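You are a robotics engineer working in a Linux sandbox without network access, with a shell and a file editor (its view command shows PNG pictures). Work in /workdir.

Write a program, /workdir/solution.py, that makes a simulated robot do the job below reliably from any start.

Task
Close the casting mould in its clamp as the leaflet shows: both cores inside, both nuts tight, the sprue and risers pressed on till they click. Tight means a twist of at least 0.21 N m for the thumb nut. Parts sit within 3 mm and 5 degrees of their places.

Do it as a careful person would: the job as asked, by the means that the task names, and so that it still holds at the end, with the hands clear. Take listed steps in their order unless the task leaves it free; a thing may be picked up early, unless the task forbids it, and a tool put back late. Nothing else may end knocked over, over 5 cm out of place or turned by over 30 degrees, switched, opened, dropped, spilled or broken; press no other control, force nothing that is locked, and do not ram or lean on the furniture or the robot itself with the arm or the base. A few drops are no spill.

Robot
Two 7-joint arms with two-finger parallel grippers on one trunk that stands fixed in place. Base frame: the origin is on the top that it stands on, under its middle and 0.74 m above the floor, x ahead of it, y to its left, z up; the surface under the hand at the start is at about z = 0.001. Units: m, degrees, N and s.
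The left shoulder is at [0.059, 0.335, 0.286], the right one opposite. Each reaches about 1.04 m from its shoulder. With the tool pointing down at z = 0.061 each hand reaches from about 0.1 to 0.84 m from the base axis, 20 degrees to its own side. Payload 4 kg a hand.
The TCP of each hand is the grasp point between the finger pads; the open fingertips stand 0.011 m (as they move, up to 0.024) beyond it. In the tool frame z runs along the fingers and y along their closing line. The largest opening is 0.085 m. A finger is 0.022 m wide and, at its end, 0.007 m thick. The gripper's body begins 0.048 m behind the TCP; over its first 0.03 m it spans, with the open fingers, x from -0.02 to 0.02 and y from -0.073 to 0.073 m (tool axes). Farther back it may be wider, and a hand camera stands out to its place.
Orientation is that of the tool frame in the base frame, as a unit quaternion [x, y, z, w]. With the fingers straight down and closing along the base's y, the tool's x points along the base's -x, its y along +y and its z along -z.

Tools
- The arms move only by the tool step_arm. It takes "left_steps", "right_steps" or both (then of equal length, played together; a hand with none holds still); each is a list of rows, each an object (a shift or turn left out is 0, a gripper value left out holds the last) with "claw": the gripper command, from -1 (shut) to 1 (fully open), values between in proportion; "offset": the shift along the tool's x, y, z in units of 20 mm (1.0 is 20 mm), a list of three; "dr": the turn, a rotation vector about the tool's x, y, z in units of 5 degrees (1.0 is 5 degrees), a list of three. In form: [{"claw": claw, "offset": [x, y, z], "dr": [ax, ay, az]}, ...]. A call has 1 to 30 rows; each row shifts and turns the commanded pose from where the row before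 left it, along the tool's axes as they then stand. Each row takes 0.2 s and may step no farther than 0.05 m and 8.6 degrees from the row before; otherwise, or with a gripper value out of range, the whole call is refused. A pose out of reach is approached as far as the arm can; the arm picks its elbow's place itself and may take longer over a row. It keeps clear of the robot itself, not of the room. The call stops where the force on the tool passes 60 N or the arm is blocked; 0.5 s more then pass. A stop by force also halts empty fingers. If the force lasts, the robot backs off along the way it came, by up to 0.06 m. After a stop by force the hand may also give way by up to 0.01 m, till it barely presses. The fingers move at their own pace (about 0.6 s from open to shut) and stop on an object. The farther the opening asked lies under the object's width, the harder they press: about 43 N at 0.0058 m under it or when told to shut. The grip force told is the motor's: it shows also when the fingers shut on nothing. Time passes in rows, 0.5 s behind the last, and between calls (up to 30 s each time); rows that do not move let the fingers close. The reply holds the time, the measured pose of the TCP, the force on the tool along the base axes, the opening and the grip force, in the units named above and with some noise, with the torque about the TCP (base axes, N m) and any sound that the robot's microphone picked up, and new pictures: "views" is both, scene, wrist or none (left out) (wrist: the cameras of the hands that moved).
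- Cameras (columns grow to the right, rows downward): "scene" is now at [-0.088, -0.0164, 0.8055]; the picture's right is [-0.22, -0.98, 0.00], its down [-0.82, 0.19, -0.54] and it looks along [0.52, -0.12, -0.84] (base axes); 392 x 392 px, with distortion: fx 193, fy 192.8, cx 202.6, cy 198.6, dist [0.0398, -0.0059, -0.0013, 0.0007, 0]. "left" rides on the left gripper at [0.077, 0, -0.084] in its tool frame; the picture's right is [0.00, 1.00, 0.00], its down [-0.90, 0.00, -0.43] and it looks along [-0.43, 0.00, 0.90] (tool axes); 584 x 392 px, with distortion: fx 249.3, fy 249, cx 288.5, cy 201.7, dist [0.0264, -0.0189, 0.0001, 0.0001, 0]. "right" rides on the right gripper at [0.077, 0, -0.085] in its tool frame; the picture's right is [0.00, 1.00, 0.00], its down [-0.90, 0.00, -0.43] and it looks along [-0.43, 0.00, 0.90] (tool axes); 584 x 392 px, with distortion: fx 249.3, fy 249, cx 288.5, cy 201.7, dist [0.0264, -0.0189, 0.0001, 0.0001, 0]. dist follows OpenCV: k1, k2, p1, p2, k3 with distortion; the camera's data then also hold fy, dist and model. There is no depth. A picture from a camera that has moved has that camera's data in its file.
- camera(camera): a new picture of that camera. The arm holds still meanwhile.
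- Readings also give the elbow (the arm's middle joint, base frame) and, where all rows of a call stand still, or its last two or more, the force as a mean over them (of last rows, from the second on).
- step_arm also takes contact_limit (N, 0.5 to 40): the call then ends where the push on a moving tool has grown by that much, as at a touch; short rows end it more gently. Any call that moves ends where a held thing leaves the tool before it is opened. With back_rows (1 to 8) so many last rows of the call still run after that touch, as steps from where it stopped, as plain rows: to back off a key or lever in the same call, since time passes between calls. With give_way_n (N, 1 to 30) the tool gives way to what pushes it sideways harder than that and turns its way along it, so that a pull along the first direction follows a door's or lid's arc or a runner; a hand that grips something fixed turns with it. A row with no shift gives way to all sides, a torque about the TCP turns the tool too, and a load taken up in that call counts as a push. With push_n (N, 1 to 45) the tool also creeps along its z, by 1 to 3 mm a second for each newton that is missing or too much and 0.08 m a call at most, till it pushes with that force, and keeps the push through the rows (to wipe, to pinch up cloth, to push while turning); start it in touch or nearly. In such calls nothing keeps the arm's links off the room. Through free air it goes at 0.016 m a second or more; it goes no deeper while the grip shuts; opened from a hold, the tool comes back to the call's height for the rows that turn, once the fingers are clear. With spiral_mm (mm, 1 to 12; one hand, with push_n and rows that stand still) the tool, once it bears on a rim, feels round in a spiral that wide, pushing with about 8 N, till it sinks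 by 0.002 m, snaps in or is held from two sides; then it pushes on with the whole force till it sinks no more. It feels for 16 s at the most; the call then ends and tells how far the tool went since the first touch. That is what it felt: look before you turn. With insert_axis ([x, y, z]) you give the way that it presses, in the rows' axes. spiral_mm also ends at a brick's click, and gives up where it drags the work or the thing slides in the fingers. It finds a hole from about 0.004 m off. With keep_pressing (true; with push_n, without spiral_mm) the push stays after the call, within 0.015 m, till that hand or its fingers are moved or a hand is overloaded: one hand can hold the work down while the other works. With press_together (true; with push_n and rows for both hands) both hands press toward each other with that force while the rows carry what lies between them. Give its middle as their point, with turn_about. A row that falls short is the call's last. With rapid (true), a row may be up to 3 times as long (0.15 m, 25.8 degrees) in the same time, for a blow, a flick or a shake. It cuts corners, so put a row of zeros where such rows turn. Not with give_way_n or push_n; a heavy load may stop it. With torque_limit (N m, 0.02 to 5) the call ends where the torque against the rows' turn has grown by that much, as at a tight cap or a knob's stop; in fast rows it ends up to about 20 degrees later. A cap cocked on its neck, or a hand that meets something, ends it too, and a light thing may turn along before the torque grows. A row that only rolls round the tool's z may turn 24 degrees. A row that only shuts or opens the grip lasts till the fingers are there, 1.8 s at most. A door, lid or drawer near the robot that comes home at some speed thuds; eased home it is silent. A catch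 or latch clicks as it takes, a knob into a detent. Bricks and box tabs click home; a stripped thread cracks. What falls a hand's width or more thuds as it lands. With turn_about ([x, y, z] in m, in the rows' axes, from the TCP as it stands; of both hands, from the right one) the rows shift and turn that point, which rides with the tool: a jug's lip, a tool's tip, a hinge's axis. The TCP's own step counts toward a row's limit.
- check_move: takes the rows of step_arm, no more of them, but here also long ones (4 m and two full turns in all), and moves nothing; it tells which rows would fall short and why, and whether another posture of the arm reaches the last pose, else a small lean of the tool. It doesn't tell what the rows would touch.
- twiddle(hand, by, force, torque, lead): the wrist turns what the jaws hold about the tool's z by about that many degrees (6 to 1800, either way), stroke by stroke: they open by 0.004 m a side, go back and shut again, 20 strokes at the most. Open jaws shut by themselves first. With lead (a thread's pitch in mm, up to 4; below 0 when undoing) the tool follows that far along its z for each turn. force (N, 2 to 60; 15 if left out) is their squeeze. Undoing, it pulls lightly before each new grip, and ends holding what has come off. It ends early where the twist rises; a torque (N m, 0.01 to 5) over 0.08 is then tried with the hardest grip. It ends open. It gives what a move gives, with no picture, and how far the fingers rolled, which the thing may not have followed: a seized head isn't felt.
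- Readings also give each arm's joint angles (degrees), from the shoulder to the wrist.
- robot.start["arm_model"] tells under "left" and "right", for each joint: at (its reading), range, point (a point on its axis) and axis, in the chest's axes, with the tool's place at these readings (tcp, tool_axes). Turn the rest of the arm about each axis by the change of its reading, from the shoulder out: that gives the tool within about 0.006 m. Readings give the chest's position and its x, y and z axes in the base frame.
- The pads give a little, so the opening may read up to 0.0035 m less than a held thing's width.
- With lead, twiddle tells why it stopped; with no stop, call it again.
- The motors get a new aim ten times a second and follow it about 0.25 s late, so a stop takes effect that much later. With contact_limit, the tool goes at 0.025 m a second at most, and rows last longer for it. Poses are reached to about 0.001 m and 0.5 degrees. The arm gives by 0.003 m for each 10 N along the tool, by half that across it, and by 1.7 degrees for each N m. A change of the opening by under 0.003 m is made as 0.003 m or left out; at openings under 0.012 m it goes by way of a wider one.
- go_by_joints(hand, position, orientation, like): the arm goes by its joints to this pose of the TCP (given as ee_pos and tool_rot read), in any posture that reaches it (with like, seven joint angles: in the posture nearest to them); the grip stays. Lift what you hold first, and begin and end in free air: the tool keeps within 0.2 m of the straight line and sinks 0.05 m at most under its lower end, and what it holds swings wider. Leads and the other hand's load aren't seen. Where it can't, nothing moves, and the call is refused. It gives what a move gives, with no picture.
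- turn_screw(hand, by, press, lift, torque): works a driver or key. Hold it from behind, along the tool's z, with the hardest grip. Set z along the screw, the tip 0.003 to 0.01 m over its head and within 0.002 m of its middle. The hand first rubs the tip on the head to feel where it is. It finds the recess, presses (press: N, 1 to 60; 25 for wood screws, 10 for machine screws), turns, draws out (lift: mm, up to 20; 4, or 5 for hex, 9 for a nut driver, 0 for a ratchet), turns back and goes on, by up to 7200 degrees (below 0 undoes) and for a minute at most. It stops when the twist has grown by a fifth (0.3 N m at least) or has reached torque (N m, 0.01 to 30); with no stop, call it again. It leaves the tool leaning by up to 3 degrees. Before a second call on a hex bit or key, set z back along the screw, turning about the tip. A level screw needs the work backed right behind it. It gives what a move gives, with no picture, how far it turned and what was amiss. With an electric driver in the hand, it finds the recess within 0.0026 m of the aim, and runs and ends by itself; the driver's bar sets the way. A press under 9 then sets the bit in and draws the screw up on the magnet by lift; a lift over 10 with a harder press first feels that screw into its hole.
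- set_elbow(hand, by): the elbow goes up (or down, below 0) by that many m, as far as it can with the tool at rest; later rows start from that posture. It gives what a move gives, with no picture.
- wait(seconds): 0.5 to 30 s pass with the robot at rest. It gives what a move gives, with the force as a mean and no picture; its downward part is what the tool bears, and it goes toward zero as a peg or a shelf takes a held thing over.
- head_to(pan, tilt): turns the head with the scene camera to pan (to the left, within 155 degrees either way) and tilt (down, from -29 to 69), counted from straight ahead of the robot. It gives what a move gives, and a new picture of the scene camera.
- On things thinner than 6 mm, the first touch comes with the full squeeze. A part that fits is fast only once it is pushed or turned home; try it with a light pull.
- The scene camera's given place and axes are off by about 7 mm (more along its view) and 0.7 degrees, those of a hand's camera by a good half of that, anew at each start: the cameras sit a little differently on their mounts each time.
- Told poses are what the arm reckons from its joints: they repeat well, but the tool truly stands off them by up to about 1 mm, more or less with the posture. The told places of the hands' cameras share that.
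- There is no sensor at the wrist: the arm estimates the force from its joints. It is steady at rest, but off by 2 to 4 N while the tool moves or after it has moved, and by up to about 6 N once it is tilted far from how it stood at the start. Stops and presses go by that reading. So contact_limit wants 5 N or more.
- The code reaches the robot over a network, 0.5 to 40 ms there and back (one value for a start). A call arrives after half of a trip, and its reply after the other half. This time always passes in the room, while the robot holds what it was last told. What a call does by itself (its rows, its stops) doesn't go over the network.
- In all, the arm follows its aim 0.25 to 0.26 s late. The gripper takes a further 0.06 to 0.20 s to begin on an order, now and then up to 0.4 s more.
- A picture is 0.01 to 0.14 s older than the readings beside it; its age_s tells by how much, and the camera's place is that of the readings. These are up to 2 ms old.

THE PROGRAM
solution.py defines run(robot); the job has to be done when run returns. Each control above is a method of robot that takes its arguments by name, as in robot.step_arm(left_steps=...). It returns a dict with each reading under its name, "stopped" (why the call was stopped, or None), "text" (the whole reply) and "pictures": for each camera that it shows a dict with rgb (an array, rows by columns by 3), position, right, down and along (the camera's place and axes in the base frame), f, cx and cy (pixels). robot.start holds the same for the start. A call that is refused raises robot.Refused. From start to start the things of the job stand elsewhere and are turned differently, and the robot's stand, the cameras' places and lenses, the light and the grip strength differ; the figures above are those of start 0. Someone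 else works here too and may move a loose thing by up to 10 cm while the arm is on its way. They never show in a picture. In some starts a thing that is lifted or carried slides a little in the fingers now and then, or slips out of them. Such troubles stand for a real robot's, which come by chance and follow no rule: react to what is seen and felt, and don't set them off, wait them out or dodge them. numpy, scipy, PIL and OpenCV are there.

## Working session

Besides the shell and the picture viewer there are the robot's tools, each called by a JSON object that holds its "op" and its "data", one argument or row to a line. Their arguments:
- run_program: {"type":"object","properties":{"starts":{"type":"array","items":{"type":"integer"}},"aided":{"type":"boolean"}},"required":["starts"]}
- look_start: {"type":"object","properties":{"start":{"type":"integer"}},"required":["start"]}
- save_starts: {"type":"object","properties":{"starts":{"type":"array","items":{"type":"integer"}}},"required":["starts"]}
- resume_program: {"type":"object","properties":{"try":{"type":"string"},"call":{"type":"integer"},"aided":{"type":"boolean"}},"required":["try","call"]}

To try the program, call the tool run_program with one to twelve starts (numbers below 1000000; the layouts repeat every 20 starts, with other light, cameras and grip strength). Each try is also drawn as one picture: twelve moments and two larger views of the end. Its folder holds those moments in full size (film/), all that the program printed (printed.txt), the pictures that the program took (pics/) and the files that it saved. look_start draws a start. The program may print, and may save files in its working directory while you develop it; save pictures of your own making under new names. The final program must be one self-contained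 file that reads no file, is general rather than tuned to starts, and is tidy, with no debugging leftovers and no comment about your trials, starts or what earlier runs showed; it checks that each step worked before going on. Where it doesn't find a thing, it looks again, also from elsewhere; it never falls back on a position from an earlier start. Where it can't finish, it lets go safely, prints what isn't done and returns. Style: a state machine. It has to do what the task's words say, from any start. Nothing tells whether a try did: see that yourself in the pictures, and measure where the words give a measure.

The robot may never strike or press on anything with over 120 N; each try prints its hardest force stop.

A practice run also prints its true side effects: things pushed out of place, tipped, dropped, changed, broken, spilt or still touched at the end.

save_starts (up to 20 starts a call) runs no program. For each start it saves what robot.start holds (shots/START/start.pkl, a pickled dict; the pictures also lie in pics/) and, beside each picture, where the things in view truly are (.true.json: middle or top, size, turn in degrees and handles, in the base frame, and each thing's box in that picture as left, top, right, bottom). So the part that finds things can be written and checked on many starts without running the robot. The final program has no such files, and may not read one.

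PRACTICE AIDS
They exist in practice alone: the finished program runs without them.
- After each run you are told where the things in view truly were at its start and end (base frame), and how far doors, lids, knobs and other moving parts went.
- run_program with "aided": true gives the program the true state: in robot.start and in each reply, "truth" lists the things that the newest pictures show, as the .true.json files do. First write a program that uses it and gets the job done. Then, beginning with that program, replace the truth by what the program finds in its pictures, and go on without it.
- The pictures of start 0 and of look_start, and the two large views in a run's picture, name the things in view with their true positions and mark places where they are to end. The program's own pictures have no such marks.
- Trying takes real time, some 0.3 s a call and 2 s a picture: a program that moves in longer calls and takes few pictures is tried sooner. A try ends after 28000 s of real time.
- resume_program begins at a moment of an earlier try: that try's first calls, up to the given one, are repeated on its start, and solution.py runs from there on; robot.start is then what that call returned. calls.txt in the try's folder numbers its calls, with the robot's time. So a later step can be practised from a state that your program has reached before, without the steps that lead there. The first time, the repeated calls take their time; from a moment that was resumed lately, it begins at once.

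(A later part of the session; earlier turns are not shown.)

{"op": "run_program", "data": {
  "starts": [76,77,78,79,80,81,82,83,84,85,86,87]
}}

```text
start 76: the program ran to its end; ended at 1029 s after 603 calls; force stops 0; side effects: none; picture: runs/044_start76/film.png
truly, at the start (base frame, m): lower mould half middle [0.391, 0.119, 0.014], turned -102.0 degrees; window core middle [0.315, -0.098, 0.014], turned 162.0 degrees; window core middle [0.348, 0.238, 0.014], turned -100.0 degrees; upper mould half middle [0.191, 0.19, 0.016], turned 154.0 degrees; clamp bar middle [0.121, -0.124, 0.011], turned -138.0 degrees; thumb nut middle [0.4, -0.03, 0.01], turned 86.0 degrees; vent riser middle [0.164, 0.031, 0.009], turned 179.0 degrees; thumb nut middle [0.297, 0.188, 0.01], turned 123.0 degrees; vent riser middle [0.355, 0.027, 0.009], turned 106.0 degrees; pouring sprue middle [0.228, -0.009, 0.017], turned -11.0 degrees; mould leaflet middle [0.547, 0.089, 0.133], turned -89.0 degrees; model railway signal middle [0.393, 0.399, 0.028], turned -90.0 degrees; model coal wagon middle [0.318, 0.375, 0.016], turned -94.0 degrees; loft floor middle [0.343, -0.296, 0.019], turned -87.0 degrees; sluice gate middle [0.248, -0.276, 0.022], turned -94.0 degrees; short stone wall middle [0.178, -0.251, 0.026], turned 0.0 degrees
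truly, at the end (base frame, m): lower mould half middle [0.288, 0.045, 0.024], turned -90.0 degrees; upper mould half middle [0.288, 0.046, 0.046], turned 90.0 degrees; clamp bar middle [0.288, 0.045, 0.069], turned -90.0 degrees; thumb nut middle [0.288, 0.103, 0.078], turned -93.0 degrees; vent riser middle [0.288, 0.072, 0.087], turned -55.0 degrees; thumb nut middle [0.288, -0.013, 0.078], turned 44.0 degrees; vent riser middle [0.288, 0.018, 0.087], turned -53.0 degrees; pouring sprue middle [0.288, 0.045, 0.09], turned 14.0 degrees; model steam engine middle [0.318, 0.475, 0.022], turned -85.0 degrees; scenic mill base middle [0.273, -0.581, 0.027], turned -90.0 degrees; model poplar tree middle [0.283, -0.411, 0.039], turned -85.0 degrees; watermill leaflet middle [0.542, -0.581, 0.133], turned -90.0 degrees; model lamp post middle [0.393, 0.485, 0.027], turned -90.0 degrees; scenic river base middle [0.293, 0.685, 0.01], turned -90.0 degrees; long brick parapet middle [0.25, 0.42, 0.011], turned -90.0 degrees; viaduct leaflet middle [0.542, 0.685, 0.133], turned -90.0 degrees
798 carry: the left arm fell short of its goal (stopped in row 12 (left hand): 
1029 The mould is closed.

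start 77: the program ran to its end; ended at 1171 s after 693 calls; force stops 0; side effects: none; picture: runs/044_start77/film.png
truly, at the start (base frame, m): lower mould half middle [0.16, 0.187, 0.014], turned -177.0 degrees; window core middle [0.408, -0.167, 0.014], turned -64.0 degrees; upper mould half middle [0.171, 0.074, 0.015], turned -48.0 degrees; clamp bar middle [0.17, -0.113, 0.011], turned 72.0 degrees; thumb nut middle [0.446, 0.026, 0.01], turned 149.0 degrees; vent riser middle [0.438, 0.097, 0.009], turned -116.0 degrees; thumb nut middle [0.3, -0.109, 0.01], turned -151.0 degrees; vent riser middle [0.256, 0.05, 0.009], turned 113.0 degrees; pouring sprue middle [0.412, -0.082, 0.017], turned 124.0 degrees; model railway signal middle [0.443, 0.399, 0.028], turned -90.0 degrees; model lamp post middle [0.443, 0.485, 0.027], turned -90.0 degrees; model coal wagon middle [0.368, 0.375, 0.016], turned -94.0 degrees; model steam engine middle [0.368, 0.475, 0.022], turned -85.0 degrees; long brick parapet middle [0.3, 0.42, 0.011], turned -90.0 degrees; long brick parapet middle [0.258, 0.42, 0.011], turned -89.0 degrees; mould leaflet middle [0.594, 0.06, 0.133], turned -90.0 degrees
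truly, at the end (base frame, m): lower mould half middle [0.338, 0.045, 0.024], turned -90.0 degrees; upper mould half middle [0.338, 0.045, 0.046], turned -90.0 degrees; clamp bar middle [0.338, 0.044, 0.069], turned 90.0 degrees; thumb nut middle [0.338, 0.103, 0.078], turned 68.0 degrees; vent riser middle [0.338, 0.071, 0.087], turned -23.0 degrees; thumb nut middle [0.338, -0.013, 0.078], turned 162.0 degrees; vent riser middle [0.338, 0.017, 0.087], turned -114.0 degrees; pouring sprue middle [0.338, 0.044, 0.09], turned -17.0 degrees; scenic mill base middle [0.323, -0.581, 0.027], turned -90.0 degrees; model steam engine middle [0.368, 0.475, 0.022], turned -85.0 degrees; model poplar tree middle [0.333, -0.411, 0.039], turned -85.0 degrees; millstone middle [0.203, -0.511, 0.008], turned -90.0 degrees; long brick parapet middle [0.3, 0.42, 0.011], turned -90.0 degrees; scenic river base middle [0.343, 0.685, 0.01], turned -90.0 degrees; stone window wall middle [0.248, -0.391, 0.026], turned -92.0 degrees; long brick parapet middle [0.258, 0.42, 0.011], turned -89.0 degrees
183 approach: the core is no longer where it was
234 insert: the core did not go into its seat
262 choose: no way to take the core
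1062 carry: the riser is not between the fingers
1171 The mould is closed.

start 78: the program ran to its end; ended at 973 s after 577 calls; force stops 0; side effects: none; picture: runs/044_start78/film.png
truly, at the start (base frame, m): lower mould half middle [0.417, 0.163, 0.014], turned 180.0 degrees; window core middle [0.51, 0.029, 0.014], turned -63.0 degrees; window core middle [0.51, -0.086, 0.014], turned 132.0 degrees; upper mould half middle [0.479, 0.251, 0.016], turned 157.0 degrees; clamp bar middle [0.217, -0.079, 0.011], turned -23.0 degrees; thumb nut middle [0.234, 0.15, 0.01], turned -121.0 degrees; vent riser middle [0.278, 0.081, 0.009], turned -13.0 degrees; thumb nut middle [0.462, 0.026, 0.01], turned 42.0 degrees; vent riser middle [0.516, 0.172, 0.009], turned -125.0 degrees; pouring sprue middle [0.354, -0.157, 0.017], turned 60.0 degrees; mould leaflet middle [0.642, 0.045, 0.133], turned -90.0 degrees; sluice gate middle [0.348, -0.276, 0.022], turned -94.0 degrees; loft floor middle [0.443, -0.296, 0.019], turned -87.0 degrees; model coal wagon middle [0.418, 0.375, 0.016], turned -94.0 degrees; short stone wall middle [0.278, -0.251, 0.026], turned 0.0 degrees; model railway signal middle [0.493, 0.399, 0.028], turned -90.0 degrees
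truly, at the end (base frame, m): lower mould half middle [0.388, 0.045, 0.024], turned 90.0 degrees; upper mould half middle [0.388, 0.045, 0.046], turned 90.0 degrees; clamp bar middle [0.387, 0.045, 0.069], turned -90.0 degrees; thumb nut middle [0.388, -0.013, 0.078], turned 141.0 degrees; vent riser middle [0.388, 0.018, 0.087], turned 68.0 degrees; thumb nut middle [0.388, 0.103, 0.078], turned -56.0 degrees; vent riser middle [0.387, 0.072, 0.087], turned 66.0 degrees; pouring sprue middle [0.387, 0.045, 0.09], turned -33.0 degrees; scenic mill base middle [0.373, -0.581, 0.027], turned -90.0 degrees; millstone middle [0.253, -0.511, 0.008], turned -90.0 degrees; model poplar tree middle [0.383, -0.411, 0.039], turned -85.0 degrees; model steam engine middle [0.418, 0.475, 0.022], turned -85.0 degrees; stone window wall middle [0.298, -0.391, 0.026], turned -92.0 degrees; long brick parapet middle [0.308, 0.42, 0.011], turned -89.0 degrees; viaduct deck middle [0.263, 0.685, 0.013], turned -90.0 degrees; long brick parapet middle [0.35, 0.42, 0.011], turned -90.0 degrees
87 approach: the lower mould half is no longer where it was
973 The mould is closed.

start 79: the program ran to its end; ended at 928 s after 572 calls; force stops 0; side effects: none; picture: runs/044_start79/film.png
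truly, at the start (base frame, m): lower mould half middle [0.244, 0.133, 0.014], turned -19.0 degrees; window core middle [0.247, -0.182, 0.014], turned 106.0 degrees; window core middle [0.438, 0.195, 0.014], turned 56.0 degrees; upper mould half middle [0.33, 0.251, 0.016], turned -56.0 degrees; clamp bar middle [0.232, -0.085, 0.011], turned -91.0 degrees; thumb nut middle [0.376, -0.105, 0.01], turned 98.0 degrees; vent riser middle [0.269, 0.042, 0.009], turned 60.0 degrees; thumb nut middle [0.368, -0.165, 0.01], turned 0.0 degrees; vent riser middle [0.288, -0.105, 0.009], turned 132.0 degrees; pouring sprue middle [0.483, -0.12, 0.017], turned -15.0 degrees; mould leaflet middle [0.642, 0.045, 0.133], turned -90.0 degrees; model coal wagon middle [0.418, 0.375, 0.016], turned -94.0 degrees; sluice gate middle [0.348, -0.276, 0.022], turned -94.0 degrees; model railway signal middle [0.493, 0.399, 0.028], turned -90.0 degrees; loft floor middle [0.443, -0.296, 0.019], turned -87.0 degrees; short stone wall middle [0.278, -0.251, 0.026], turned 0.0 degrees
truly, at the end (base frame, m): lower mould half middle [0.388, 0.045, 0.024], turned 90.0 degrees; upper mould half middle [0.388, 0.045, 0.046], turned -90.0 degrees; clamp bar middle [0.388, 0.045, 0.069], turned -90.0 degrees; thumb nut middle [0.388, -0.013, 0.078], turned 3.0 degrees; vent riser middle [0.388, 0.018, 0.087], turned -54.0 degrees; thumb nut middle [0.388, 0.103, 0.078], turned -106.0 degrees; vent riser middle [0.388, 0.072, 0.087], turned -7.0 degrees; pouring sprue middle [0.388, 0.045, 0.09], turned -14.0 degrees; scenic mill base middle [0.373, -0.581, 0.027], turned -90.0 degrees; millstone middle [0.253, -0.511, 0.008], turned -90.0 degrees; model poplar tree middle [0.383, -0.411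, 0.039], turned -85.0 degrees; model steam engine middle [0.418, 0.475, 0.022], turned -85.0 degrees; stone window wall middle [0.298, -0.391, 0.026], turned -92.0 degrees; long brick parapet middle [0.308, 0.42, 0.011], turned -89.0 degrees; stone door wall middle [0.248, -0.391, 0.026], turned -88.0 degrees; viaduct deck middle [0.263, 0.685, 0.013], turned -90.0 degrees
928 The mould is closed.

start 80: the program crashed; ended at 194 s after 100 calls; force stops 0; side effects: mould core0 is still touched; picture: runs/044_start80/film.png
truly, at the start (base frame, m): lower mould half middle [0.232, 0.109, 0.014], turned -102.0 degrees; window core middle [0.329, 0.09, 0.014], turned -66.0 degrees; window core middle [0.284, -0.008, 0.014], turned -108.0 degrees; upper mould half middle [0.375, 0.165, 0.016], turned 159.0 degrees; clamp bar middle [0.216, -0.109, 0.011], turned 13.0 degrees; thumb nut middle [0.235, -0.205, 0.01], turned 119.0 degrees; vent riser middle [0.224, 0.021, 0.009], turned -132.0 degrees; thumb nut middle [0.433, -0.127, 0.01], turned -89.0 degrees; vent riser middle [0.419, -0.052, 0.009], turned 176.0 degrees; pouring sprue middle [0.382, -0.233, 0.017], turned -103.0 degrees; loft floor middle [0.393, -0.346, 0.019], turned -87.0 degrees; sluice gate middle [0.298, -0.326, 0.022], turned -94.0 degrees; model coal wagon middle [0.368, 0.325, 0.016], turned -94.0 degrees; model railway signal middle [0.443, 0.349, 0.028], turned -90.0 degrees; model poplar tree middle [0.333, -0.461, 0.039], turned -85.0 degrees; mould leaflet middle [0.592, -0.005, 0.133], turned -90.0 degrees
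truly, at the end (base frame, m): lower mould half middle [0.338, -0.005, 0.024], turned -90.0 degrees; window core middle [0.339, -0.016, 0.04], turned -90.0 degrees; window core middle [0.338, 0.007, 0.035], turned 1.0 degrees; upper mould half middle [0.375, 0.165, 0.016], turned 159.0 degrees; clamp bar middle [0.216, -0.109, 0.011], turned 13.0 degrees; thumb nut middle [0.235, -0.205, 0.01], turned 119.0 degrees; vent riser middle [0.224, 0.021, 0.009], turned -132.0 degrees; thumb nut middle [0.433, -0.127, 0.01], turned -89.0 degrees; vent riser middle [0.419, -0.052, 0.009], turned 176.0 degrees; pouring sprue middle [0.382, -0.233, 0.017], turned -103.0 degrees; mould leaflet middle [0.592, -0.005, 0.133], turned -90.0 degrees; short stone wall middle [0.228, -0.301, 0.026], turned 0.0 degrees; sluice gate middle [0.298, -0.326, 0.022], turned -94.0 degrees; loft floor middle [0.393, -0.346, 0.019], turned -87.0 degrees; model coal wagon middle [0.368, 0.325, 0.016], turned -94.0 degrees; short stone wall middle [0.228, -0.351, 0.026], turned 0.0 degrees
Traceback (most recent call last):
  File "solution.py", line 2096, in run
    j.run()
    ~~~~~^^
  File "solution.py", line 1442, in run
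    state = state()
  File "solution.py", line 2057, in g
    r = f(self)
  File "solution.py", line 1770, in insert
    self.watch_held()
    ~~~~~~~~~~~~~~~^^
  File "solution.py", line 1518, in watch_held
    self.held = follow_slide(view, self.squeezed(), self.held, down, bodies(self.bench.built))
                ~~~~~~~~~~~~^^^^^^^^^^^^^^^^^^^^^^^^^^^^^^^^^^^^^^^^^^^^^^^^^^^^^^^^^^^^^^^^^^
  File "solution.py", line 2019, in g
    h = f(view, part, held, *a, **k)
  File "solution.py", line 772, in follow_slide
    tried = np.flatnonzero((slides[:, 4] == 0) | (outlines > np.sort(outlines)[-25]))
                                                             ~~~~~~~~~~~~~~~~~^^^^^
IndexError: index -25 is out of bounds for axis 0 with size 20

start 81: the program ran to its end; ended at 1020 s after 616 calls; force stops 0; side effects: none; picture: runs/044_start81/film.png
truly, at the start (base frame, m): lower mould half middle [0.184, 0.303, 0.014], turned 150.0 degrees; window core middle [0.211, -0.089, 0.014], turned -98.0 degrees; upper mould half middle [0.35, 0.23, 0.016], turned -102.0 degrees; clamp bar middle [0.111, -0.091, 0.011], turned 91.0 degrees; thumb nut middle [0.176, 0.168, 0.01], turned -152.0 degrees; vent riser middle [0.373, 0.095, 0.009], turned 42.0 degrees; thumb nut middle [0.161, 0.038, 0.01], turned -46.0 degrees; vent riser middle [0.373, -0.043, 0.009], turned 37.0 degrees; pouring sprue middle [0.308, -0.085, 0.017], turned 162.0 degrees; mould leaflet middle [0.548, 0.108, 0.133], turned -89.0 degrees; model coal wagon middle [0.318, 0.425, 0.016], turned -94.0 degrees; model railway signal middle [0.393, 0.449, 0.028], turned -90.0 degrees; loft floor middle [0.343, -0.246, 0.019], turned -87.0 degrees; sluice gate middle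 [0.248, -0.226, 0.022], turned -94.0 degrees; short stone wall middle [0.178, -0.201, 0.026], turned 0.0 degrees; long brick parapet middle [0.25, 0.47, 0.011], turned -90.0 degrees
truly, at the end (base frame, m): lower mould half middle [0.288, 0.095, 0.024], turned -90.0 degrees; upper mould half middle [0.288, 0.095, 0.046], turned -90.0 degrees; clamp bar middle [0.287, 0.095, 0.069], turned 90.0 degrees; thumb nut middle [0.288, 0.037, 0.078], turned 91.0 degrees; vent riser middle [0.287, 0.068, 0.087], turned -8.0 degrees; thumb nut middle [0.288, 0.153, 0.078], turned -94.0 degrees; vent riser middle [0.287, 0.122, 0.087], turned -9.0 degrees; pouring sprue middle [0.287, 0.095, 0.09], turned 16.0 degrees; model steam engine middle [0.318, 0.525, 0.022], turned -85.0 degrees; scenic mill base middle [0.273, -0.531, 0.027], turned -90.0 degrees; watermill leaflet middle [0.542, -0.531, 0.133], turned -90.0 degrees; model lamp post middle [0.393, 0.535, 0.027], turned -90.0 degrees; long brick parapet middle [0.25, 0.47, 0.011], turned -90.0 degrees; model coal wagon middle [0.318, 0.425, 0.016], turned -94.0 degrees; model railway signal middle [0.393, 0.449, 0.028], turned -90.0 degrees; model poplar tree middle [0.283, -0.361, 0.039], turned -85.0 degrees
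1020 The mould is closed.

start 82: the program ran to its end; ended at 1036 s after 621 calls; force stops 0; side effects: none; picture: runs/044_start82/film.png
truly, at the start (base frame, m): lower mould half middle [0.177, 0.153, 0.014], turned 145.0 degrees; window core middle [0.389, 0.003, 0.014], turned 31.0 degrees; window core middle [0.262, 0.137, 0.014], turned -111.0 degrees; upper mould half middle [0.374, 0.16, 0.016], turned -79.0 degrees; clamp bar middle [0.22, -0.177, 0.011], turned 159.0 degrees; thumb nut middle [0.366, -0.173, 0.01], turned -128.0 degrees; vent riser middle [0.278, -0.084, 0.009], turned -77.0 degrees; thumb nut middle [0.455, -0.157, 0.01], turned -153.0 degrees; vent riser middle [0.44, -0.065, 0.009], turned 2.0 degrees; pouring sprue middle [0.225, -0.031, 0.017], turned -21.0 degrees; model railway signal middle [0.443, 0.349, 0.028], turned -90.0 degrees; model coal wagon middle [0.368, 0.325, 0.016], turned -94.0 degrees; model lamp post middle [0.443, 0.435, 0.027], turned -90.0 degrees; mould leaflet middle [0.596, -0.009, 0.133], turned -91.0 degrees; model steam engine middle [0.368, 0.425, 0.022], turned -85.0 degrees; long brick parapet middle [0.3, 0.37, 0.011], turned -90.0 degrees
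truly, at the end (base frame, m): lower mould half middle [0.338, -0.005, 0.024], turned 90.0 degrees; upper mould half middle [0.338, -0.004, 0.046], turned -90.0 degrees; clamp bar middle [0.338, -0.005, 0.069], turned 90.0 degrees; thumb nut middle [0.338, -0.063, 0.078], turned 148.0 degrees; vent riser middle [0.338, -0.032, 0.087], turned -69.0 degrees; thumb nut middle [0.338, 0.053, 0.078], turned -160.0 degrees; vent riser middle [0.337, 0.022, 0.087], turned -68.0 degrees; pouring sprue middle [0.338, -0.005, 0.09], turned -48.0 degrees; model poplar tree middle [0.333, -0.461, 0.039], turned -85.0 degrees; stone window wall middle [0.248, -0.441, 0.026], turned -92.0 degrees; scenic mill base middle [0.323, -0.631, 0.027], turned -90.0 degrees; scenic river base middle [0.343, 0.635, 0.01], turned -90.0 degrees; model steam engine middle [0.368, 0.425, 0.022], turned -85.0 degrees; millstone middle [0.203, -0.561, 0.008], turned -90.0 degrees; viaduct deck middle [0.213, 0.635, 0.013], turned -90.0 degrees; stone door wall middle [0.198, -0.441, 0.026], turned -88.0 degrees
241 check: the upper mould half is not seen to be in its seat
912 approach: the riser is no longer where it was
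1036 The mould is closed.

start 83: the program ran to its end; ended at 1102 s after 659 calls; force stops 0; side effects: none; picture: runs/044_start83/film.png
truly, at the start (base frame, m): lower mould half middle [0.233, 0.102, 0.014], turned 128.0 degrees; window core middle [0.422, -0.043, 0.014], turned -68.0 degrees; upper mould half middle [0.399, 0.151, 0.016], turned 28.0 degrees; clamp bar middle [0.246, -0.13, 0.011], turned -101.0 degrees; thumb nut middle [0.165, -0.22, 0.01], turned 99.0 degrees; vent riser middle [0.325, -0.141, 0.009], turned -24.0 degrees; thumb nut middle [0.263, 0.02, 0.01], turned -71.0 degrees; vent riser middle [0.306, 0.088, 0.009], turned 173.0 degrees; pouring sprue middle [0.381, -0.149, 0.017], turned -98.0 degrees; mould leaflet middle [0.592, -0.005, 0.133], turned -90.0 degrees; loft floor middle [0.393, -0.346, 0.019], turned -87.0 degrees; sluice gate middle [0.298, -0.326, 0.022], turned -94.0 degrees; model coal wagon middle [0.368, 0.325, 0.016], turned -94.0 degrees; model poplar tree middle [0.333, -0.461, 0.039], turned -85.0 degrees; model railway signal middle [0.443, 0.349, 0.028], turned -90.0 degrees; short stone wall middle [0.228, -0.301, 0.026], turned 0.0 degrees
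truly, at the end (base frame, m): lower mould half middle [0.338, -0.005, 0.024], turned 90.0 degrees; upper mould half middle [0.338, -0.005, 0.046], turned 90.0 degrees; clamp bar middle [0.338, -0.005, 0.069], turned -90.0 degrees; thumb nut middle [0.338, -0.063, 0.078], turned 69.0 degrees; vent riser middle [0.338, 0.022, 0.087], turned -112.0 degrees; thumb nut middle [0.338, 0.053, 0.078], turned 172.0 degrees; vent riser middle [0.338, -0.032, 0.087], turned 22.0 degrees; pouring sprue middle [0.338, -0.005, 0.09], turned -47.0 degrees; model poplar tree middle [0.333, -0.461, 0.039], turned -85.0 degrees; stone window wall middle [0.248, -0.441, 0.026], turned -92.0 degrees; scenic mill base middle [0.323, -0.631, 0.027], turned -90.0 degrees; scenic river base middle [0.343, 0.635, 0.01], turned -90.0 degrees; millstone middle [0.203, -0.561, 0.008], turned -90.0 degrees; model steam engine middle [0.368, 0.425, 0.022], turned -85.0 degrees; stone door wall middle [0.198, -0.441, 0.026], turned -88.0 degrees; viaduct deck middle [0.213, 0.635, 0.013], turned -90.0 degrees
201 approach: the core does not lie as it seemed to
976 carry: the right arm fell short of its goal (stopped in row 18 (right hand)
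1102 The mould is closed.

start 84: the program ran to its end; ended at 961 s after 582 calls; force stops 0; side effects: none; picture: runs/044_start84/film.png
truly, at the start (base frame, m): lower mould half middle [0.142, 0.18, 0.014], turned -100.0 degrees; window core middle [0.345, -0.071, 0.014], turned -59.0 degrees; upper mould half middle [0.261, 0.252, 0.016], turned -49.0 degrees; clamp bar middle [0.171, -0.042, 0.011], turned 97.0 degrees; thumb nut middle [0.367, 0.198, 0.01], turned 138.0 degrees; vent riser middle [0.394, -0.057, 0.009], turned -48.0 degrees; thumb nut middle [0.278, -0.154, 0.01], turned 127.0 degrees; pouring sprue middle [0.189, 0.1, 0.017], turned -174.0 degrees; mould leaflet middle [0.542, 0.045, 0.133], turned -90.0 degrees; model railway signal middle [0.393, 0.399, 0.028], turned -90.0 degrees; model lamp post middle [0.393, 0.485, 0.027], turned -90.0 degrees; model coal wagon middle [0.318, 0.375, 0.016], turned -94.0 degrees; loft floor middle [0.343, -0.296, 0.019], turned -87.0 degrees; model steam engine middle [0.318, 0.475, 0.022], turned -85.0 degrees; viaduct leaflet middle [0.542, 0.685, 0.133], turned -90.0 degrees; sluice gate middle [0.248, -0.276, 0.022], turned -94.0 degrees
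truly, at the end (base frame, m): lower mould half middle [0.288, 0.045, 0.024], turned -90.0 degrees; upper mould half middle [0.288, 0.046, 0.046], turned -90.0 degrees; clamp bar middle [0.289, 0.046, 0.069], turned 90.0 degrees; thumb nut middle [0.288, -0.013, 0.078], turned 39.0 degrees; thumb nut middle [0.288, 0.103, 0.078], turned 64.0 degrees; vent riser middle [0.289, 0.019, 0.087], turned -55.0 degrees; pouring sprue middle [0.289, 0.046, 0.09], turned 8.0 degrees; model steam engine middle [0.318, 0.475, 0.022], turned -85.0 degrees; scenic mill base middle [0.273, -0.581, 0.027], turned -90.0 degrees; model poplar tree middle [0.283, -0.411, 0.039], turned -85.0 degrees; watermill leaflet middle [0.542, -0.581, 0.133], turned -90.0 degrees; model lamp post middle [0.393, 0.485, 0.027], turned -90.0 degrees; scenic river base middle [0.293, 0.685, 0.01], turned -90.0 degrees; viaduct leaflet middle [0.542, 0.685, 0.133], turned -90.0 degrees; long brick parapet middle [0.25, 0.42, 0.011], turned -90.0 degrees; model coal wagon middle [0.318, 0.375, 0.016], turned -94.0 degrees
961 The mould is closed.

start 85: the program ran to its end; ended at 959 s after 586 calls; force stops 0; side effects: none; picture: runs/044_start85/film.png
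truly, at the start (base frame, m): lower mould half middle [0.268, 0.222, 0.014], turned 21.0 degrees; window core middle [0.427, -0.105, 0.014], turned 65.0 degrees; window core middle [0.373, 0.17, 0.014], turned 116.0 degrees; upper mould half middle [0.462, 0.177, 0.016], turned -28.0 degrees; clamp bar middle [0.221, -0.05, 0.011], turned 179.0 degrees; thumb nut middle [0.473, 0.024, 0.01], turned -155.0 degrees; vent riser middle [0.263, -0.123, 0.009], turned -16.0 degrees; thumb nut middle [0.305, 0.035, 0.01], turned -21.0 degrees; vent riser middle [0.368, -0.128, 0.009], turned 100.0 degrees; pouring sprue middle [0.491, -0.122, 0.017], turned -18.0 degrees; sluice gate middle [0.348, -0.276, 0.022], turned -94.0 degrees; mould leaflet middle [0.642, 0.045, 0.133], turned -90.0 degrees; loft floor middle [0.443, -0.296, 0.019], turned -87.0 degrees; short stone wall middle [0.278, -0.251, 0.026], turned 0.0 degrees; model coal wagon middle [0.418, 0.375, 0.016], turned -94.0 degrees; short stone wall middle [0.278, -0.301, 0.026], turned 0.0 degrees
truly, at the end (base frame, m): lower mould half middle [0.388, 0.045, 0.024], turned 90.0 degrees; upper mould half middle [0.387, 0.045, 0.046], turned -90.0 degrees; clamp bar middle [0.388, 0.045, 0.069], turned 90.0 degrees; thumb nut middle [0.388, 0.103, 0.078], turned 76.0 degrees; vent riser middle [0.388, 0.018, 0.087], turned -123.0 degrees; thumb nut middle [0.388, -0.013, 0.078], turned -111.0 degrees; vent riser middle [0.388, 0.072, 0.087], turned -97.0 degrees; pouring sprue middle [0.388, 0.045, 0.09], turned -13.0 degrees; scenic mill base middle [0.373, -0.581, 0.027], turned -90.0 degrees; millstone middle [0.253, -0.511, 0.008], turned -90.0 degrees; model poplar tree middle [0.383, -0.411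, 0.039], turned -85.0 degrees; model steam engine middle [0.418, 0.475, 0.022], turned -85.0 degrees; long brick parapet middle [0.308, 0.42, 0.011], turned -89.0 degrees; stone window wall middle [0.298, -0.391, 0.026], turned -92.0 degrees; viaduct deck middle [0.263, 0.685, 0.013], turned -90.0 degrees; long brick parapet middle [0.35, 0.42, 0.011], turned -90.0 degrees
297 carry: the clamp bar is not between the fingers
960 The mould is closed.

start 86: the program ran to its end; ended at 1076 s after 677 calls; force stops 0; side effects: none; picture: runs/044_start86/film.png
truly, at the start (base frame, m): lower mould half middle [0.228, 0.096, 0.014], turned -58.0 degrees; window core middle [0.358, -0.244, 0.014], turned -147.0 degrees; window core middle [0.452, -0.134, 0.014], turned -126.0 degrees; upper mould half middle [0.341, 0.074, 0.016], turned -59.0 degrees; clamp bar middle [0.217, -0.188, 0.011], turned -79.0 degrees; thumb nut middle [0.41, -0.354, 0.008], turned -84.0 degrees; vent riser middle [0.237, -0.06, 0.009], turned -164.0 degrees; thumb nut middle [0.413, -0.087, 0.01], turned -32.0 degrees; vent riser middle [0.436, -0.203, 0.009], turned 145.0 degrees; pouring sprue middle [0.434, -0.006, 0.017], turned 106.0 degrees; mould leaflet middle [0.601, -0.132, 0.133], turned -89.0 degrees; model railway signal middle [0.443, 0.249, 0.028], turned -90.0 degrees; model coal wagon middle [0.368, 0.225, 0.016], turned -94.0 degrees; sluice gate middle [0.298, -0.426, 0.022], turned -94.0 degrees; model lamp post middle [0.443, 0.335, 0.027], turned -90.0 degrees; short stone wall middle [0.228, -0.401, 0.026], turned 0.0 degrees
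truly, at the end (base frame, m): lower mould half middle [0.338, -0.105, 0.024], turned -90.0 degrees; upper mould half middle [0.337, -0.105, 0.046], turned -90.0 degrees; clamp bar middle [0.337, -0.105, 0.069], turned -90.0 degrees; thumb nut middle [0.338, -0.163, 0.078], turned -168.0 degrees; vent riser middle [0.337, -0.132, 0.087], turned -56.0 degrees; thumb nut middle [0.338, -0.047, 0.078], turned -156.0 degrees; vent riser middle [0.337, -0.078, 0.087], turned -101.0 degrees; pouring sprue middle [0.337, -0.105, 0.09], turned 10.0 degrees; model poplar tree middle [0.333, -0.561, 0.039], turned -85.0 degrees; stone window wall middle [0.248, -0.541, 0.026], turned -92.0 degrees; scenic river base middle [0.343, 0.535, 0.01], turned -90.0 degrees; stone door wall middle [0.198, -0.541, 0.026], turned -88.0 degrees; short stone wall middle [0.228, -0.451, 0.026], turned 0.0 degrees; sluice gate middle [0.298, -0.426, 0.022], turned -94.0 degrees; viaduct deck middle [0.213, 0.535, 0.013], turned -90.0 degrees; loft floor middle [0.393, -0.446, 0.019], turned -87.0 degrees
138 carry: the right arm fell short of its goal (stopped in row 11 (right hand)
286 insert: the core did not go into its seat
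288 carry: the core is not between the fingers
451 carry: the thumb nut is not between the fingers
1076 The mould is closed.

start 87: the program ran to its end; ended at 947 s after 585 calls; force stops 1, the hardest at 62 N; side effects: none; picture: runs/044_start87/film.png
truly, at the start (base frame, m): lower mould half middle [0.294, 0.044, 0.014], turned -92.0 degrees; window core middle [0.435, -0.019, 0.014], turned -151.0 degrees; upper mould half middle [0.385, 0.143, 0.016], turned 167.0 degrees; clamp bar middle [0.215, -0.25, 0.011], turned 98.0 degrees; thumb nut middle [0.411, -0.136, 0.01], turned 88.0 degrees; vent riser middle [0.365, 0.056, 0.009], turned 92.0 degrees; thumb nut middle [0.354, -0.253, 0.01], turned 156.0 degrees; vent riser middle [0.229, -0.004, 0.009], turned 60.0 degrees; pouring sprue middle [0.286, -0.239, 0.017], turned -41.0 degrees; model coal wagon middle [0.368, 0.225, 0.016], turned -94.0 degrees; model railway signal middle [0.443, 0.249, 0.028], turned -90.0 degrees; mould leaflet middle [0.6, -0.118, 0.133], turned -90.0 degrees; loft floor middle [0.393, -0.446, 0.019], turned -87.0 degrees; sluice gate middle [0.298, -0.426, 0.022], turned -94.0 degrees; model steam engine middle [0.368, 0.325, 0.022], turned -85.0 degrees; model lamp post middle [0.443, 0.335, 0.027], turned -90.0 degrees
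truly, at the end (base frame, m): lower mould half middle [0.338, -0.105, 0.024], turned -90.0 degrees; upper mould half middle [0.338, -0.106, 0.046], turned -90.0 degrees; clamp bar middle [0.337, -0.106, 0.069], turned 90.0 degrees; thumb nut middle [0.338, -0.047, 0.078], turned -74.0 degrees; vent riser middle [0.337, -0.079, 0.087], turned -57.0 degrees; thumb nut middle [0.338, -0.163, 0.078], turned 83.0 degrees; vent riser middle [0.337, -0.133, 0.087], turned -101.0 degrees; pouring sprue middle [0.337, -0.106, 0.09], turned -32.0 degrees; model poplar tree middle [0.333, -0.561, 0.039], turned -85.0 degrees; stone window wall middle [0.248, -0.541, 0.026], turned -92.0 degrees; stone door wall middle [0.198, -0.541, 0.026], turned -88.0 degrees; scenic river base middle [0.343, 0.535, 0.01], turned -90.0 degrees; short stone wall middle [0.228, -0.451, 0.026], turned 0.0 degrees; viaduct deck middle [0.213, 0.535, 0.013], turned -90.0 degrees; sluice gate middle [0.298, -0.426, 0.022], turned -94.0 degrees; short stone wall middle [0.228, -0.401, 0.026], turned 0.0 degrees
947 The mould is closed.
```

```bash
cd /workdir && awk '$1>=160' runs/044_start80/log.txt | cut -c1-230; echo; awk '$1>=183 && $1<=320' runs/044_start77/log.txt | grep -v "fit3" | cut -c1-200
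```

```text
 178.6     fit1 core 1.00/1.00 [328.9 90.0 1.9] y24.2 l0.1 moved [ 0.24  0.33 -0.04] v023 
 178.6     fit1 thumb 0.06/0.27 [273.8 -90.9 16.1] y104.5 l90.0 moved [ 0.09  0.94 -0.06] v023 
 178.6     fit1 core 0.06/0.39 [326.6 -76.5 24.2] y-179.4 l90.0 moved [-0.54  2.44 -0.19] v023 
 178.6     target core 1.10 [328.9 90.0 1.9] y24.2 l0.1 cpu 0.7 v023 
 178.6 choose r core
 178.6     plan r cost 70 op 27 tw 237>222 tilt 0 seat cpu 0.1
 178.6 approach r core
 182.7     fit1 core 1.00/1.00 [329.0 90.4 2.0] y24.8 l0.1 moved [0.18 0.47 0.08] v024 
 182.7     fit2 core 1.00/1.00 [328.9 90.1 1.6] y23.9 l0.1 moved [-0.11 -0.36 -0.37] v024 
 182.7     fit2 core 1.00/1.00 [328.9 89.7 1.7] y24.1 l1.4 moved [-0.1  -0.49 -0.32] v024 
 182.7 grasp r core
 184.3       {'contact_limit': 9} [329.8 90.7 42.7] y-66.1 l179.9 F [-2.4, 0.9, -1.9] T [-0.19, -0.26, -0.01] op 0.0268 0.1  
 185.4     held [-0.06 -0.62 41.26] change [ 0.06 -0.62  0.  ] [ 0.01 -0.01 -0.01] v025 
 185.4 carry r core
 189.5 align r core
 189.5     slide [-0.09 -0.61 45.09] change [-0.04  0.01  3.83] [-0.   -0.06  0.  ] v026 
 189.5 !! slide core [-0.   0.   3.8] v026
 189.5     fit1 lower 0.99/1.00 [337.6 -5.1 12.0] y90.6 l0.0 moved [-0.27  0.   -0.03] v026 
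 190.9 insert r core
 192.5       {'contact_limit': 6} [338.5 -16.6 73.3] y-89.4 l179.7 F [-1.3, -0.3, 0.0] T [0.01, -0.05, -0.01] op 0.0124 38.6  stopped in row 5 (right hand): the force on the tool changed by as much as was asked
 193.6       {'push_n': 10} [338.7 -16.4 72.9] y-89.5 l179.8 F [-3.1, -2.2, 10.5] T [-0.06, -0.05, -0.05] op 0.0124 38.8  

 185.8 inspect r core
 199.3     -> choose cpu 7.0
 199.3 choose r core
 212.6     plan l cost 204 op 20 tw 85>138 tilt 0 seat cpu 1.1
 212.6 approach l core
 221.8     fit1 core 0.50/1.00 [477.8 -114.1 1.9] y37.1 l0.0 moved [0.12 0.05 0.02] v028 
 221.8     fit4 core 0.76/0.92 [477.7 -114.2 2.0] y36.9 l0.0 moved [-0.16 -0.1   0.15] v028 
 221.8     fit4 core 0.76/0.92 [478.0 -113.9 2.2] y36.9 l1.4 moved [-0.04 -0.02  0.29] v028 
 223.2 grasp l core
 224.8       {'contact_limit': 9} [473.3 -117.5 43.5] y36.8 l179.7 F [-0.5, -0.6, -1.1] T [0.11, -0.08, -0.05] op 0.02 0.2  
 225.7     held [-6.03  0.   41.37] change [-0.62  0.   -0.01] [-0.   -0.01  0.  ] v029 
 225.7 carry l core
 230.2 align l core
 230.2     slide [-6.03  0.   41.58] change [0.   0.   0.22] [-0. -0. -0.] v030 
 230.2     fit1 lower 0.00/0.00 [337.7 45.2 12.0] y90.2 l0.0 moved [-0.1  -0.17 -0.03] v030 
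 231.7 insert l core
 233.3       {'contact_limit': 6} [338.1 27.1 69.1] y90.3 l179.7 F [-0.3, 0.2, -0.8] T [0.13, 0.12, -0.03] op 0.0131 43.7  stopped in row 6 (left hand): the force on the tool changed by as much as was
 234.5       {'push_n': 10} [338.1 26.8 64.7] y90.3 l179.7 F [-1.9, 2.7, 12.2] T [0.26, 0.21, -0.04] op 0.0131 44.0  
 234.5     slide [-1.76 -0.   39.71] change [ 4.27 -0.   -1.87] [-0.   10.51  0.  ] v031 
 234.5 !! slide core [ 4.3 -0.  -1.9] v031
 234.5 !! insert: the core did not go into its seat
 234.5 recover l core
 235.5 carry l core
 238.6 align l core
 238.6     slide [-1.76 -0.   39.86] change [0.   0.   0.15] [-0.    0.01  0.  ] v032 
 238.6 carry l core
 243.1 set_down l core
 243.1     slide [-1.76 -0.   39.82] change [-0.   -0.   -0.04] [ 0.  0. -0.] v033 
 247.6       {'contact_limit': 7} [470.5 -119.5 42.1] y37.1 l169.5 F [-3.5, 2.0, 3.3] T [-0.08, -0.34, -0.02] op 0.0129 43.5  
 248.9 inspect l core
 261.6     -> choose cpu 7.2
 261.6 choose l core
 261.6 !! choose: no way to take the core
 261.6 recover l core
 280.3 inspect l core
 295.5     -> survey cpu 7.9
 295.5 survey l core
 306.6     loose core 1.00 (482 -111) l0, thumb 0.98 (446 27) l0, thumb 0.92 (300 -108) l0, riser 0.90 (437 97) l94, sprue 0.85 (412 -81) l90, upper 0.83 (172 74) l0, riser 0.69 (256 51) l94, clamp 0.
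 306.6 examine l core
```

```bash
cd /workdir && awk '$1>=255 && $1<=345' runs/044_start86/log.txt | grep -v "fit3" | cut -c1-200; echo; grep -B6 -A6 "force" runs/044_start87/log.txt | grep -v "torque_limit" | cut -c1-260 | head -60
```

```text
 265.1     fit1 core 0.89/0.89 [452.8 -133.5 1.9] y56.2 l0.0 moved [ 0.41  0.58 -0.08] v038 
 265.1     fit1 core 0.02/0.51 [367.5 -124.1 24.5] y-90.2 l90.0 moved [-1.98 -0.39  0.02] v038 
 265.1     fit1 core 0.09/0.27 [367.5 -88.4 24.6] y88.4 l90.0 moved [-1.81  1.25  0.09] v038 
 265.1     target core 0.98 [452.8 -133.5 1.9] y56.2 l0.0 cpu 0.4 v038 
 265.1 choose l core
 265.1     plan l cost 38 op 27 tw 106>148 tilt 0 seat cpu 0.2
 265.1 approach l core
 268.8     fit1 core 0.91/0.92 [452.6 -134.2 1.9] y54.6 l0.0 moved [-0.26 -0.71  0.01] v039 
 268.8     fit2 core 0.93/0.93 [452.9 -133.6 1.5] y55.3 l0.0 moved [ 0.31  0.61 -0.39] v039 
 268.8     fit2 core 0.95/0.96 [452.7 -133.1 1.0] y55.5 l1.7 moved [ 0.3   0.82 -0.9 ] v039 
 270.3 grasp l core
 271.8       {'contact_limit': 9} [452.5 -133.3 38.9] y55.4 l179.7 F [-0.7, -1.7, 1.0] T [0.17, -0.2, -0.04] op 0.0275 0.0  
 273.1     held [ 0.35 -0.21 37.41] change [ 0.12 -0.21  0.  ] [ 0.   -0.01  0.  ] v040 
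 273.1 carry l core
 277.0 align l core
 277.0     slide [ 0.35 -0.21 37.39] change [-0.   -0.   -0.02] [-0. -0.  0.] v041 
 277.0     fit1 lower 0.00/0.00 [339.0 -105.3 12.0] y89.8 l0.0 moved [ 0.13 -0.71 -0.04] v041 
 282.6 insert l core
 284.5       {'contact_limit': 6} [339.0 -116.7 64.9] y89.8 l180.0 F [-0.7, -0.8, -0.3] T [0.21, -0.12, -0.11] op 0.0128 51.2  stopped in row 7 (left hand): the force on the tool changed by as much as
 285.6       {'push_n': 10} [338.8 -116.9 60.2] y89.8 l180.0 F [-2.6, 0.3, 10.9] T [0.52, -0.16, -0.04] op 0.0128 51.2  
 285.6     slide [ 3.65 -0.21 36.02] change [ 3.3   0.   -1.37] [-0.   10.05  0.  ] v042 
 285.6 !! slide core [ 3.3  0.  -1.4] v042
 285.6 !! insert: the core did not go into its seat
 285.6 recover l core
 286.6 carry l core
 287.9       {} [338.0 -117.3 76.0] y89.8 l179.8 F [-0.9, -0.7, -2.3] T [0.18, -0.18, -0.15] op 0.0 40.4  stopped in row 3 (left hand): the held thing left the tool
 287.9 !! carry: the core is not between the fingers
 287.9 recover l core
 290.5 inspect l core
 303.3     -> accept cpu 7.6
 303.3 survey l upper mould half
 313.6     loose thumb 0.98 (414 -87) l0, upper 0.95 (342 74) l0, thumb 0.92 (410 -354) l0, clamp 0.92 (218 -187) l0, riser 0.87 (436 -204) l94, riser 0.77 (238 -60) l94, sprue 0.72 (435 -6) l90 cpu 9
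 313.6 examine l upper mould half
 327.0     fit1 upper 1.00/1.00 [342.1 74.7 2.0] y120.6 l0.1 moved [-0.14  1.12  0.04] v047 
 327.0     target upper 1.10 [342.1 74.7 2.0] y120.6 l0.1 cpu 3.1 v047 
 327.0 choose l upper mould half
 327.0     plan l cost 7 op 64 tw 163>148 tilt 0 seat cpu 0.1
 327.0 approach l upper mould half
 333.3     fit1 upper 1.00/1.00 [342.5 74.7 2.0] y120.5 l0.1 moved [ 0.4  -0.05  0.02] v048 
 333.3     fit2 upper 1.00/1.00 [342.3 74.8 1.9] y120.6 l0.1 moved [-0.17  0.08 -0.19] v048 
 333.3     fit2 upper 1.00/1.00 [342.1 74.8 1.8] y120.5 l0.4 moved [-0.25  0.11 -0.29] v048 
 333.3     fit1 upper 0.30/0.41 [342.3 75.7 31.5] y120.4 l179.9 moved [0.2  0.98 1.  ] v048 
 333.3     fit2 upper 0.55/0.73 [342.3 74.8 34.7] y120.6 l179.9 moved [ 0.   -0.92  3.16] v048 
 333.3     fit2 upper 0.55/0.73 [342.3 74.7 34.7] y120.5 l179.6 moved [-0.   -0.92  3.2 ] v048 
 333.3 grasp l upper mould half
 335.2       {'contact_limit': 9} [342.5 74.7 33.7] y120.4 l179.8 F [-0.3, -1.6, -0.2] T [0.25, -0.13, 0.1] op 0.0641 0.1  
 336.9     held [-0.18 -0.69 32.17] change [-0.11 -0.69 -0.18] [-0.01  0.01  0.1 ] v049 
 336.9 carry l upper mould half
 341.4 align l upper mould half
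 341.4     slide [-0.17 -0.69 32.  ] change [ 0.01  0.   -0.17] [-0.   -0.03  0.  ] v050 
 341.4     fit1 lower 0.00/0.00 [338.9 -104.9 12.0] y89.9 l0.0 moved [-0.   -0.34 -0.01] v050 

  90.4     held [-0.2   0.47 29.86] change [ 0.    0.47 -0.03] [-0.03  0.05 -0.12] v013 
  90.4 carry r lower mould half
  95.1 align r lower mould half
  95.1     slide [-0.21  0.48 29.89] change [-0.01  0.    0.03] [-0.    0.01 -0.  ] v014 
  95.1     fit1 clamp 0.45/0.84 [338.3 -105.5 2.0] y90.3 l0.0 moved [ 0.41 -0.34 -0.04] v014 
 100.9 insert r lower mould half
 103.0       {'contact_limit': 6} [338.0 -105.0 42.0] y-90.0 l179.9 F [-0.4, -1.6, 1.5] T [0.04, 0.09, 0.04] op 0.0476 48.3  stopped in row 8 (right hand): the force on the tool changed by as much as was asked
 103.0     over seat 0.11
 103.0 release r lower mould half
 105.3 check r lower mould half
 105.3     fit1 lower 1.00/1.00 [338.3 -105.2 11.7] y90.3 l0.1 moved [ 0.43 -0.06 -0.31] v015 
 105.3 survey r core
 109.6     loose thumb 0.95 (411 -135) l0, clamp 0.92 (217 -250) l0, core 0.90 (435 -18) l0, upper 0.88 (384 143) l0, thumb 0.86 (355 -252) l0, riser 0.84 (365 57) l94, sprue 0.82 (287 -238) l90, core 0.77 (202 -108) l0, riser 0.68 (229 -4) l94, core 0.32 (369
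--
 132.4     held [ 0.46  0.46 37.61] change [-0.17  0.46  0.  ] [-0.01 -0.    0.01] v019 
 132.4 carry r core
 136.9 align r core
 136.9     slide [ 0.45  0.46 37.29] change [-0.01  0.   -0.33] [-0.   -0.01 -0.  ] v020 
 136.9     fit1 lower 0.89/0.99 [338.1 -105.0 12.0] y89.8 l0.0 moved [ 0.16  0.21 -0.03] v020 
 142.4 insert r core
 144.5       {'contact_limit': 6} [337.9 -93.7 61.0] y-89.7 l179.9 F [-0.3, -0.9, 1.6] T [0.01, 0.19, -0.03] op 0.0128 49.4  stopped in row 7 (right hand): the force on the tool changed by as much as was asked
 144.5     over seat -0.28
 144.5 release r core
 146.7 check r core
 146.7     fit1 core 0.60/0.90 [338.5 -93.2 24.1] y90.0 l0.3 moved [0.52 0.08 0.15] v021 
 146.7 survey r core
 151.4     loose thumb 0.96 (410 -136) l0, clamp 0.92 (216 -251) l0, upper 0.90 (384 143) l0, thumb 0.84 (354 -253) l0, riser 0.83 (364 57) l94, sprue 0.82 (286 -239) l90, core 0.80 (201 -108) l0, riser 0.69 (228 -5) l94, core 0.29 (201 177) l0 cpu 12.8 v022
--
 176.6     held [-0.33  0.24 37.74] change [-0.16  0.24  0.  ] [-0.   -0.    0.01] v025 
 176.6 carry r core
 180.7 align r core
 180.7     slide [-0.33  0.24 37.76] change [-0.    0.    0.03] [-0.  0.  0.] v026 
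 180.7     fit1 lower 0.99/1.00 [338.4 -105.3 12.0] y90.0 l0.0 moved [ 0.46 -0.15 -0.  ] v026 
 186.2 insert r core
 187.7       {'contact_limit': 6} [338.6 -116.6 66.1] y-90.2 l179.7 F [1.0, -1.1, 2.0] T [0.05, 0.4, 0.08] op 0.0128 49.7  stopped in row 5 (right hand): the force on the tool changed by as much as was asked
 188.8       {'push_n': 10} [338.3 -116.8 62.3] y-90.2 l179.7 F [0.1, -1.2, 2.2] T [0.02, 0.32, 0.05] op 0.0128 50.0  
 188.8     slide [-0.33  0.24 37.85] change [ 0.   -0.    0.09] [ 0. -0. -0.] v027 
 188.8     over seat 0.45
 188.8 release r core
 191.1 check r core
 191.1     fit1 core 0.72/0.98 [339.2 -116.5 24.0] y-0.1 l0.4 moved [ 1.33  0.75 -0.03] v028 
--
 219.0     held [-0.41  0.45 32.36] change [0.16 0.45 0.02] [ 0.    0.07 -0.11] v032 
 219.0 carry r upper mould half
 225.0 align r upper mould half
 225.0     slide [-0.41  0.46 32.38] change [0.01 0.01 0.02] [-0.    0.02  0.  ] v033 
 225.0     fit1 lower 0.00/0.00 [338.2 -105.3 12.0] y89.8 l0.0 moved [ 0.22 -0.1   0.  ] v033 
 230.4 insert r upper mould half
 232.9       {'contact_limit': 6} [337.7 -105.4 64.4] y-90.2 l179.7 F [1.0, -1.1, 1.1] T [0.04, 0.24, 0.16] op 0.0476 49.4  stopped in row 10 (right hand): the force on the tool changed by as much as was asked
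 232.9     over seat 0.52
 232.9 release r upper mould half
 235.2 check r upper mould half
 235.2     fit1 upper 0.99/0.99 [338.5 -105.7 31.7] y-90.0 l0.2 moved [ 0.54 -0.6   0.16] v034 
 235.2 survey r clamp bar
 239.5     loose thumb 0.97 (410 -135) l0, clamp 0.92 (216 -250) l0, thumb 0.86 (355 -252) l0, riser 0.83 (364 57) l94, sprue 0.82 (287 -239) l90, riser 0.71 (228 -5) l94 cpu 9.5 v035
--
 274.1     held [-0.07 -0.51 25.04] change [ 0.08 -0.51 -0.1 ] [-0.01 -0.1   0.03] v038 
 274.1 carry l clamp bar
 278.2 align l clamp bar
 278.2     slide [-0.09 -0.5  25.01] change [-0.02  0.01 -0.02] [-0.   -0.01  0.01] v039 
```

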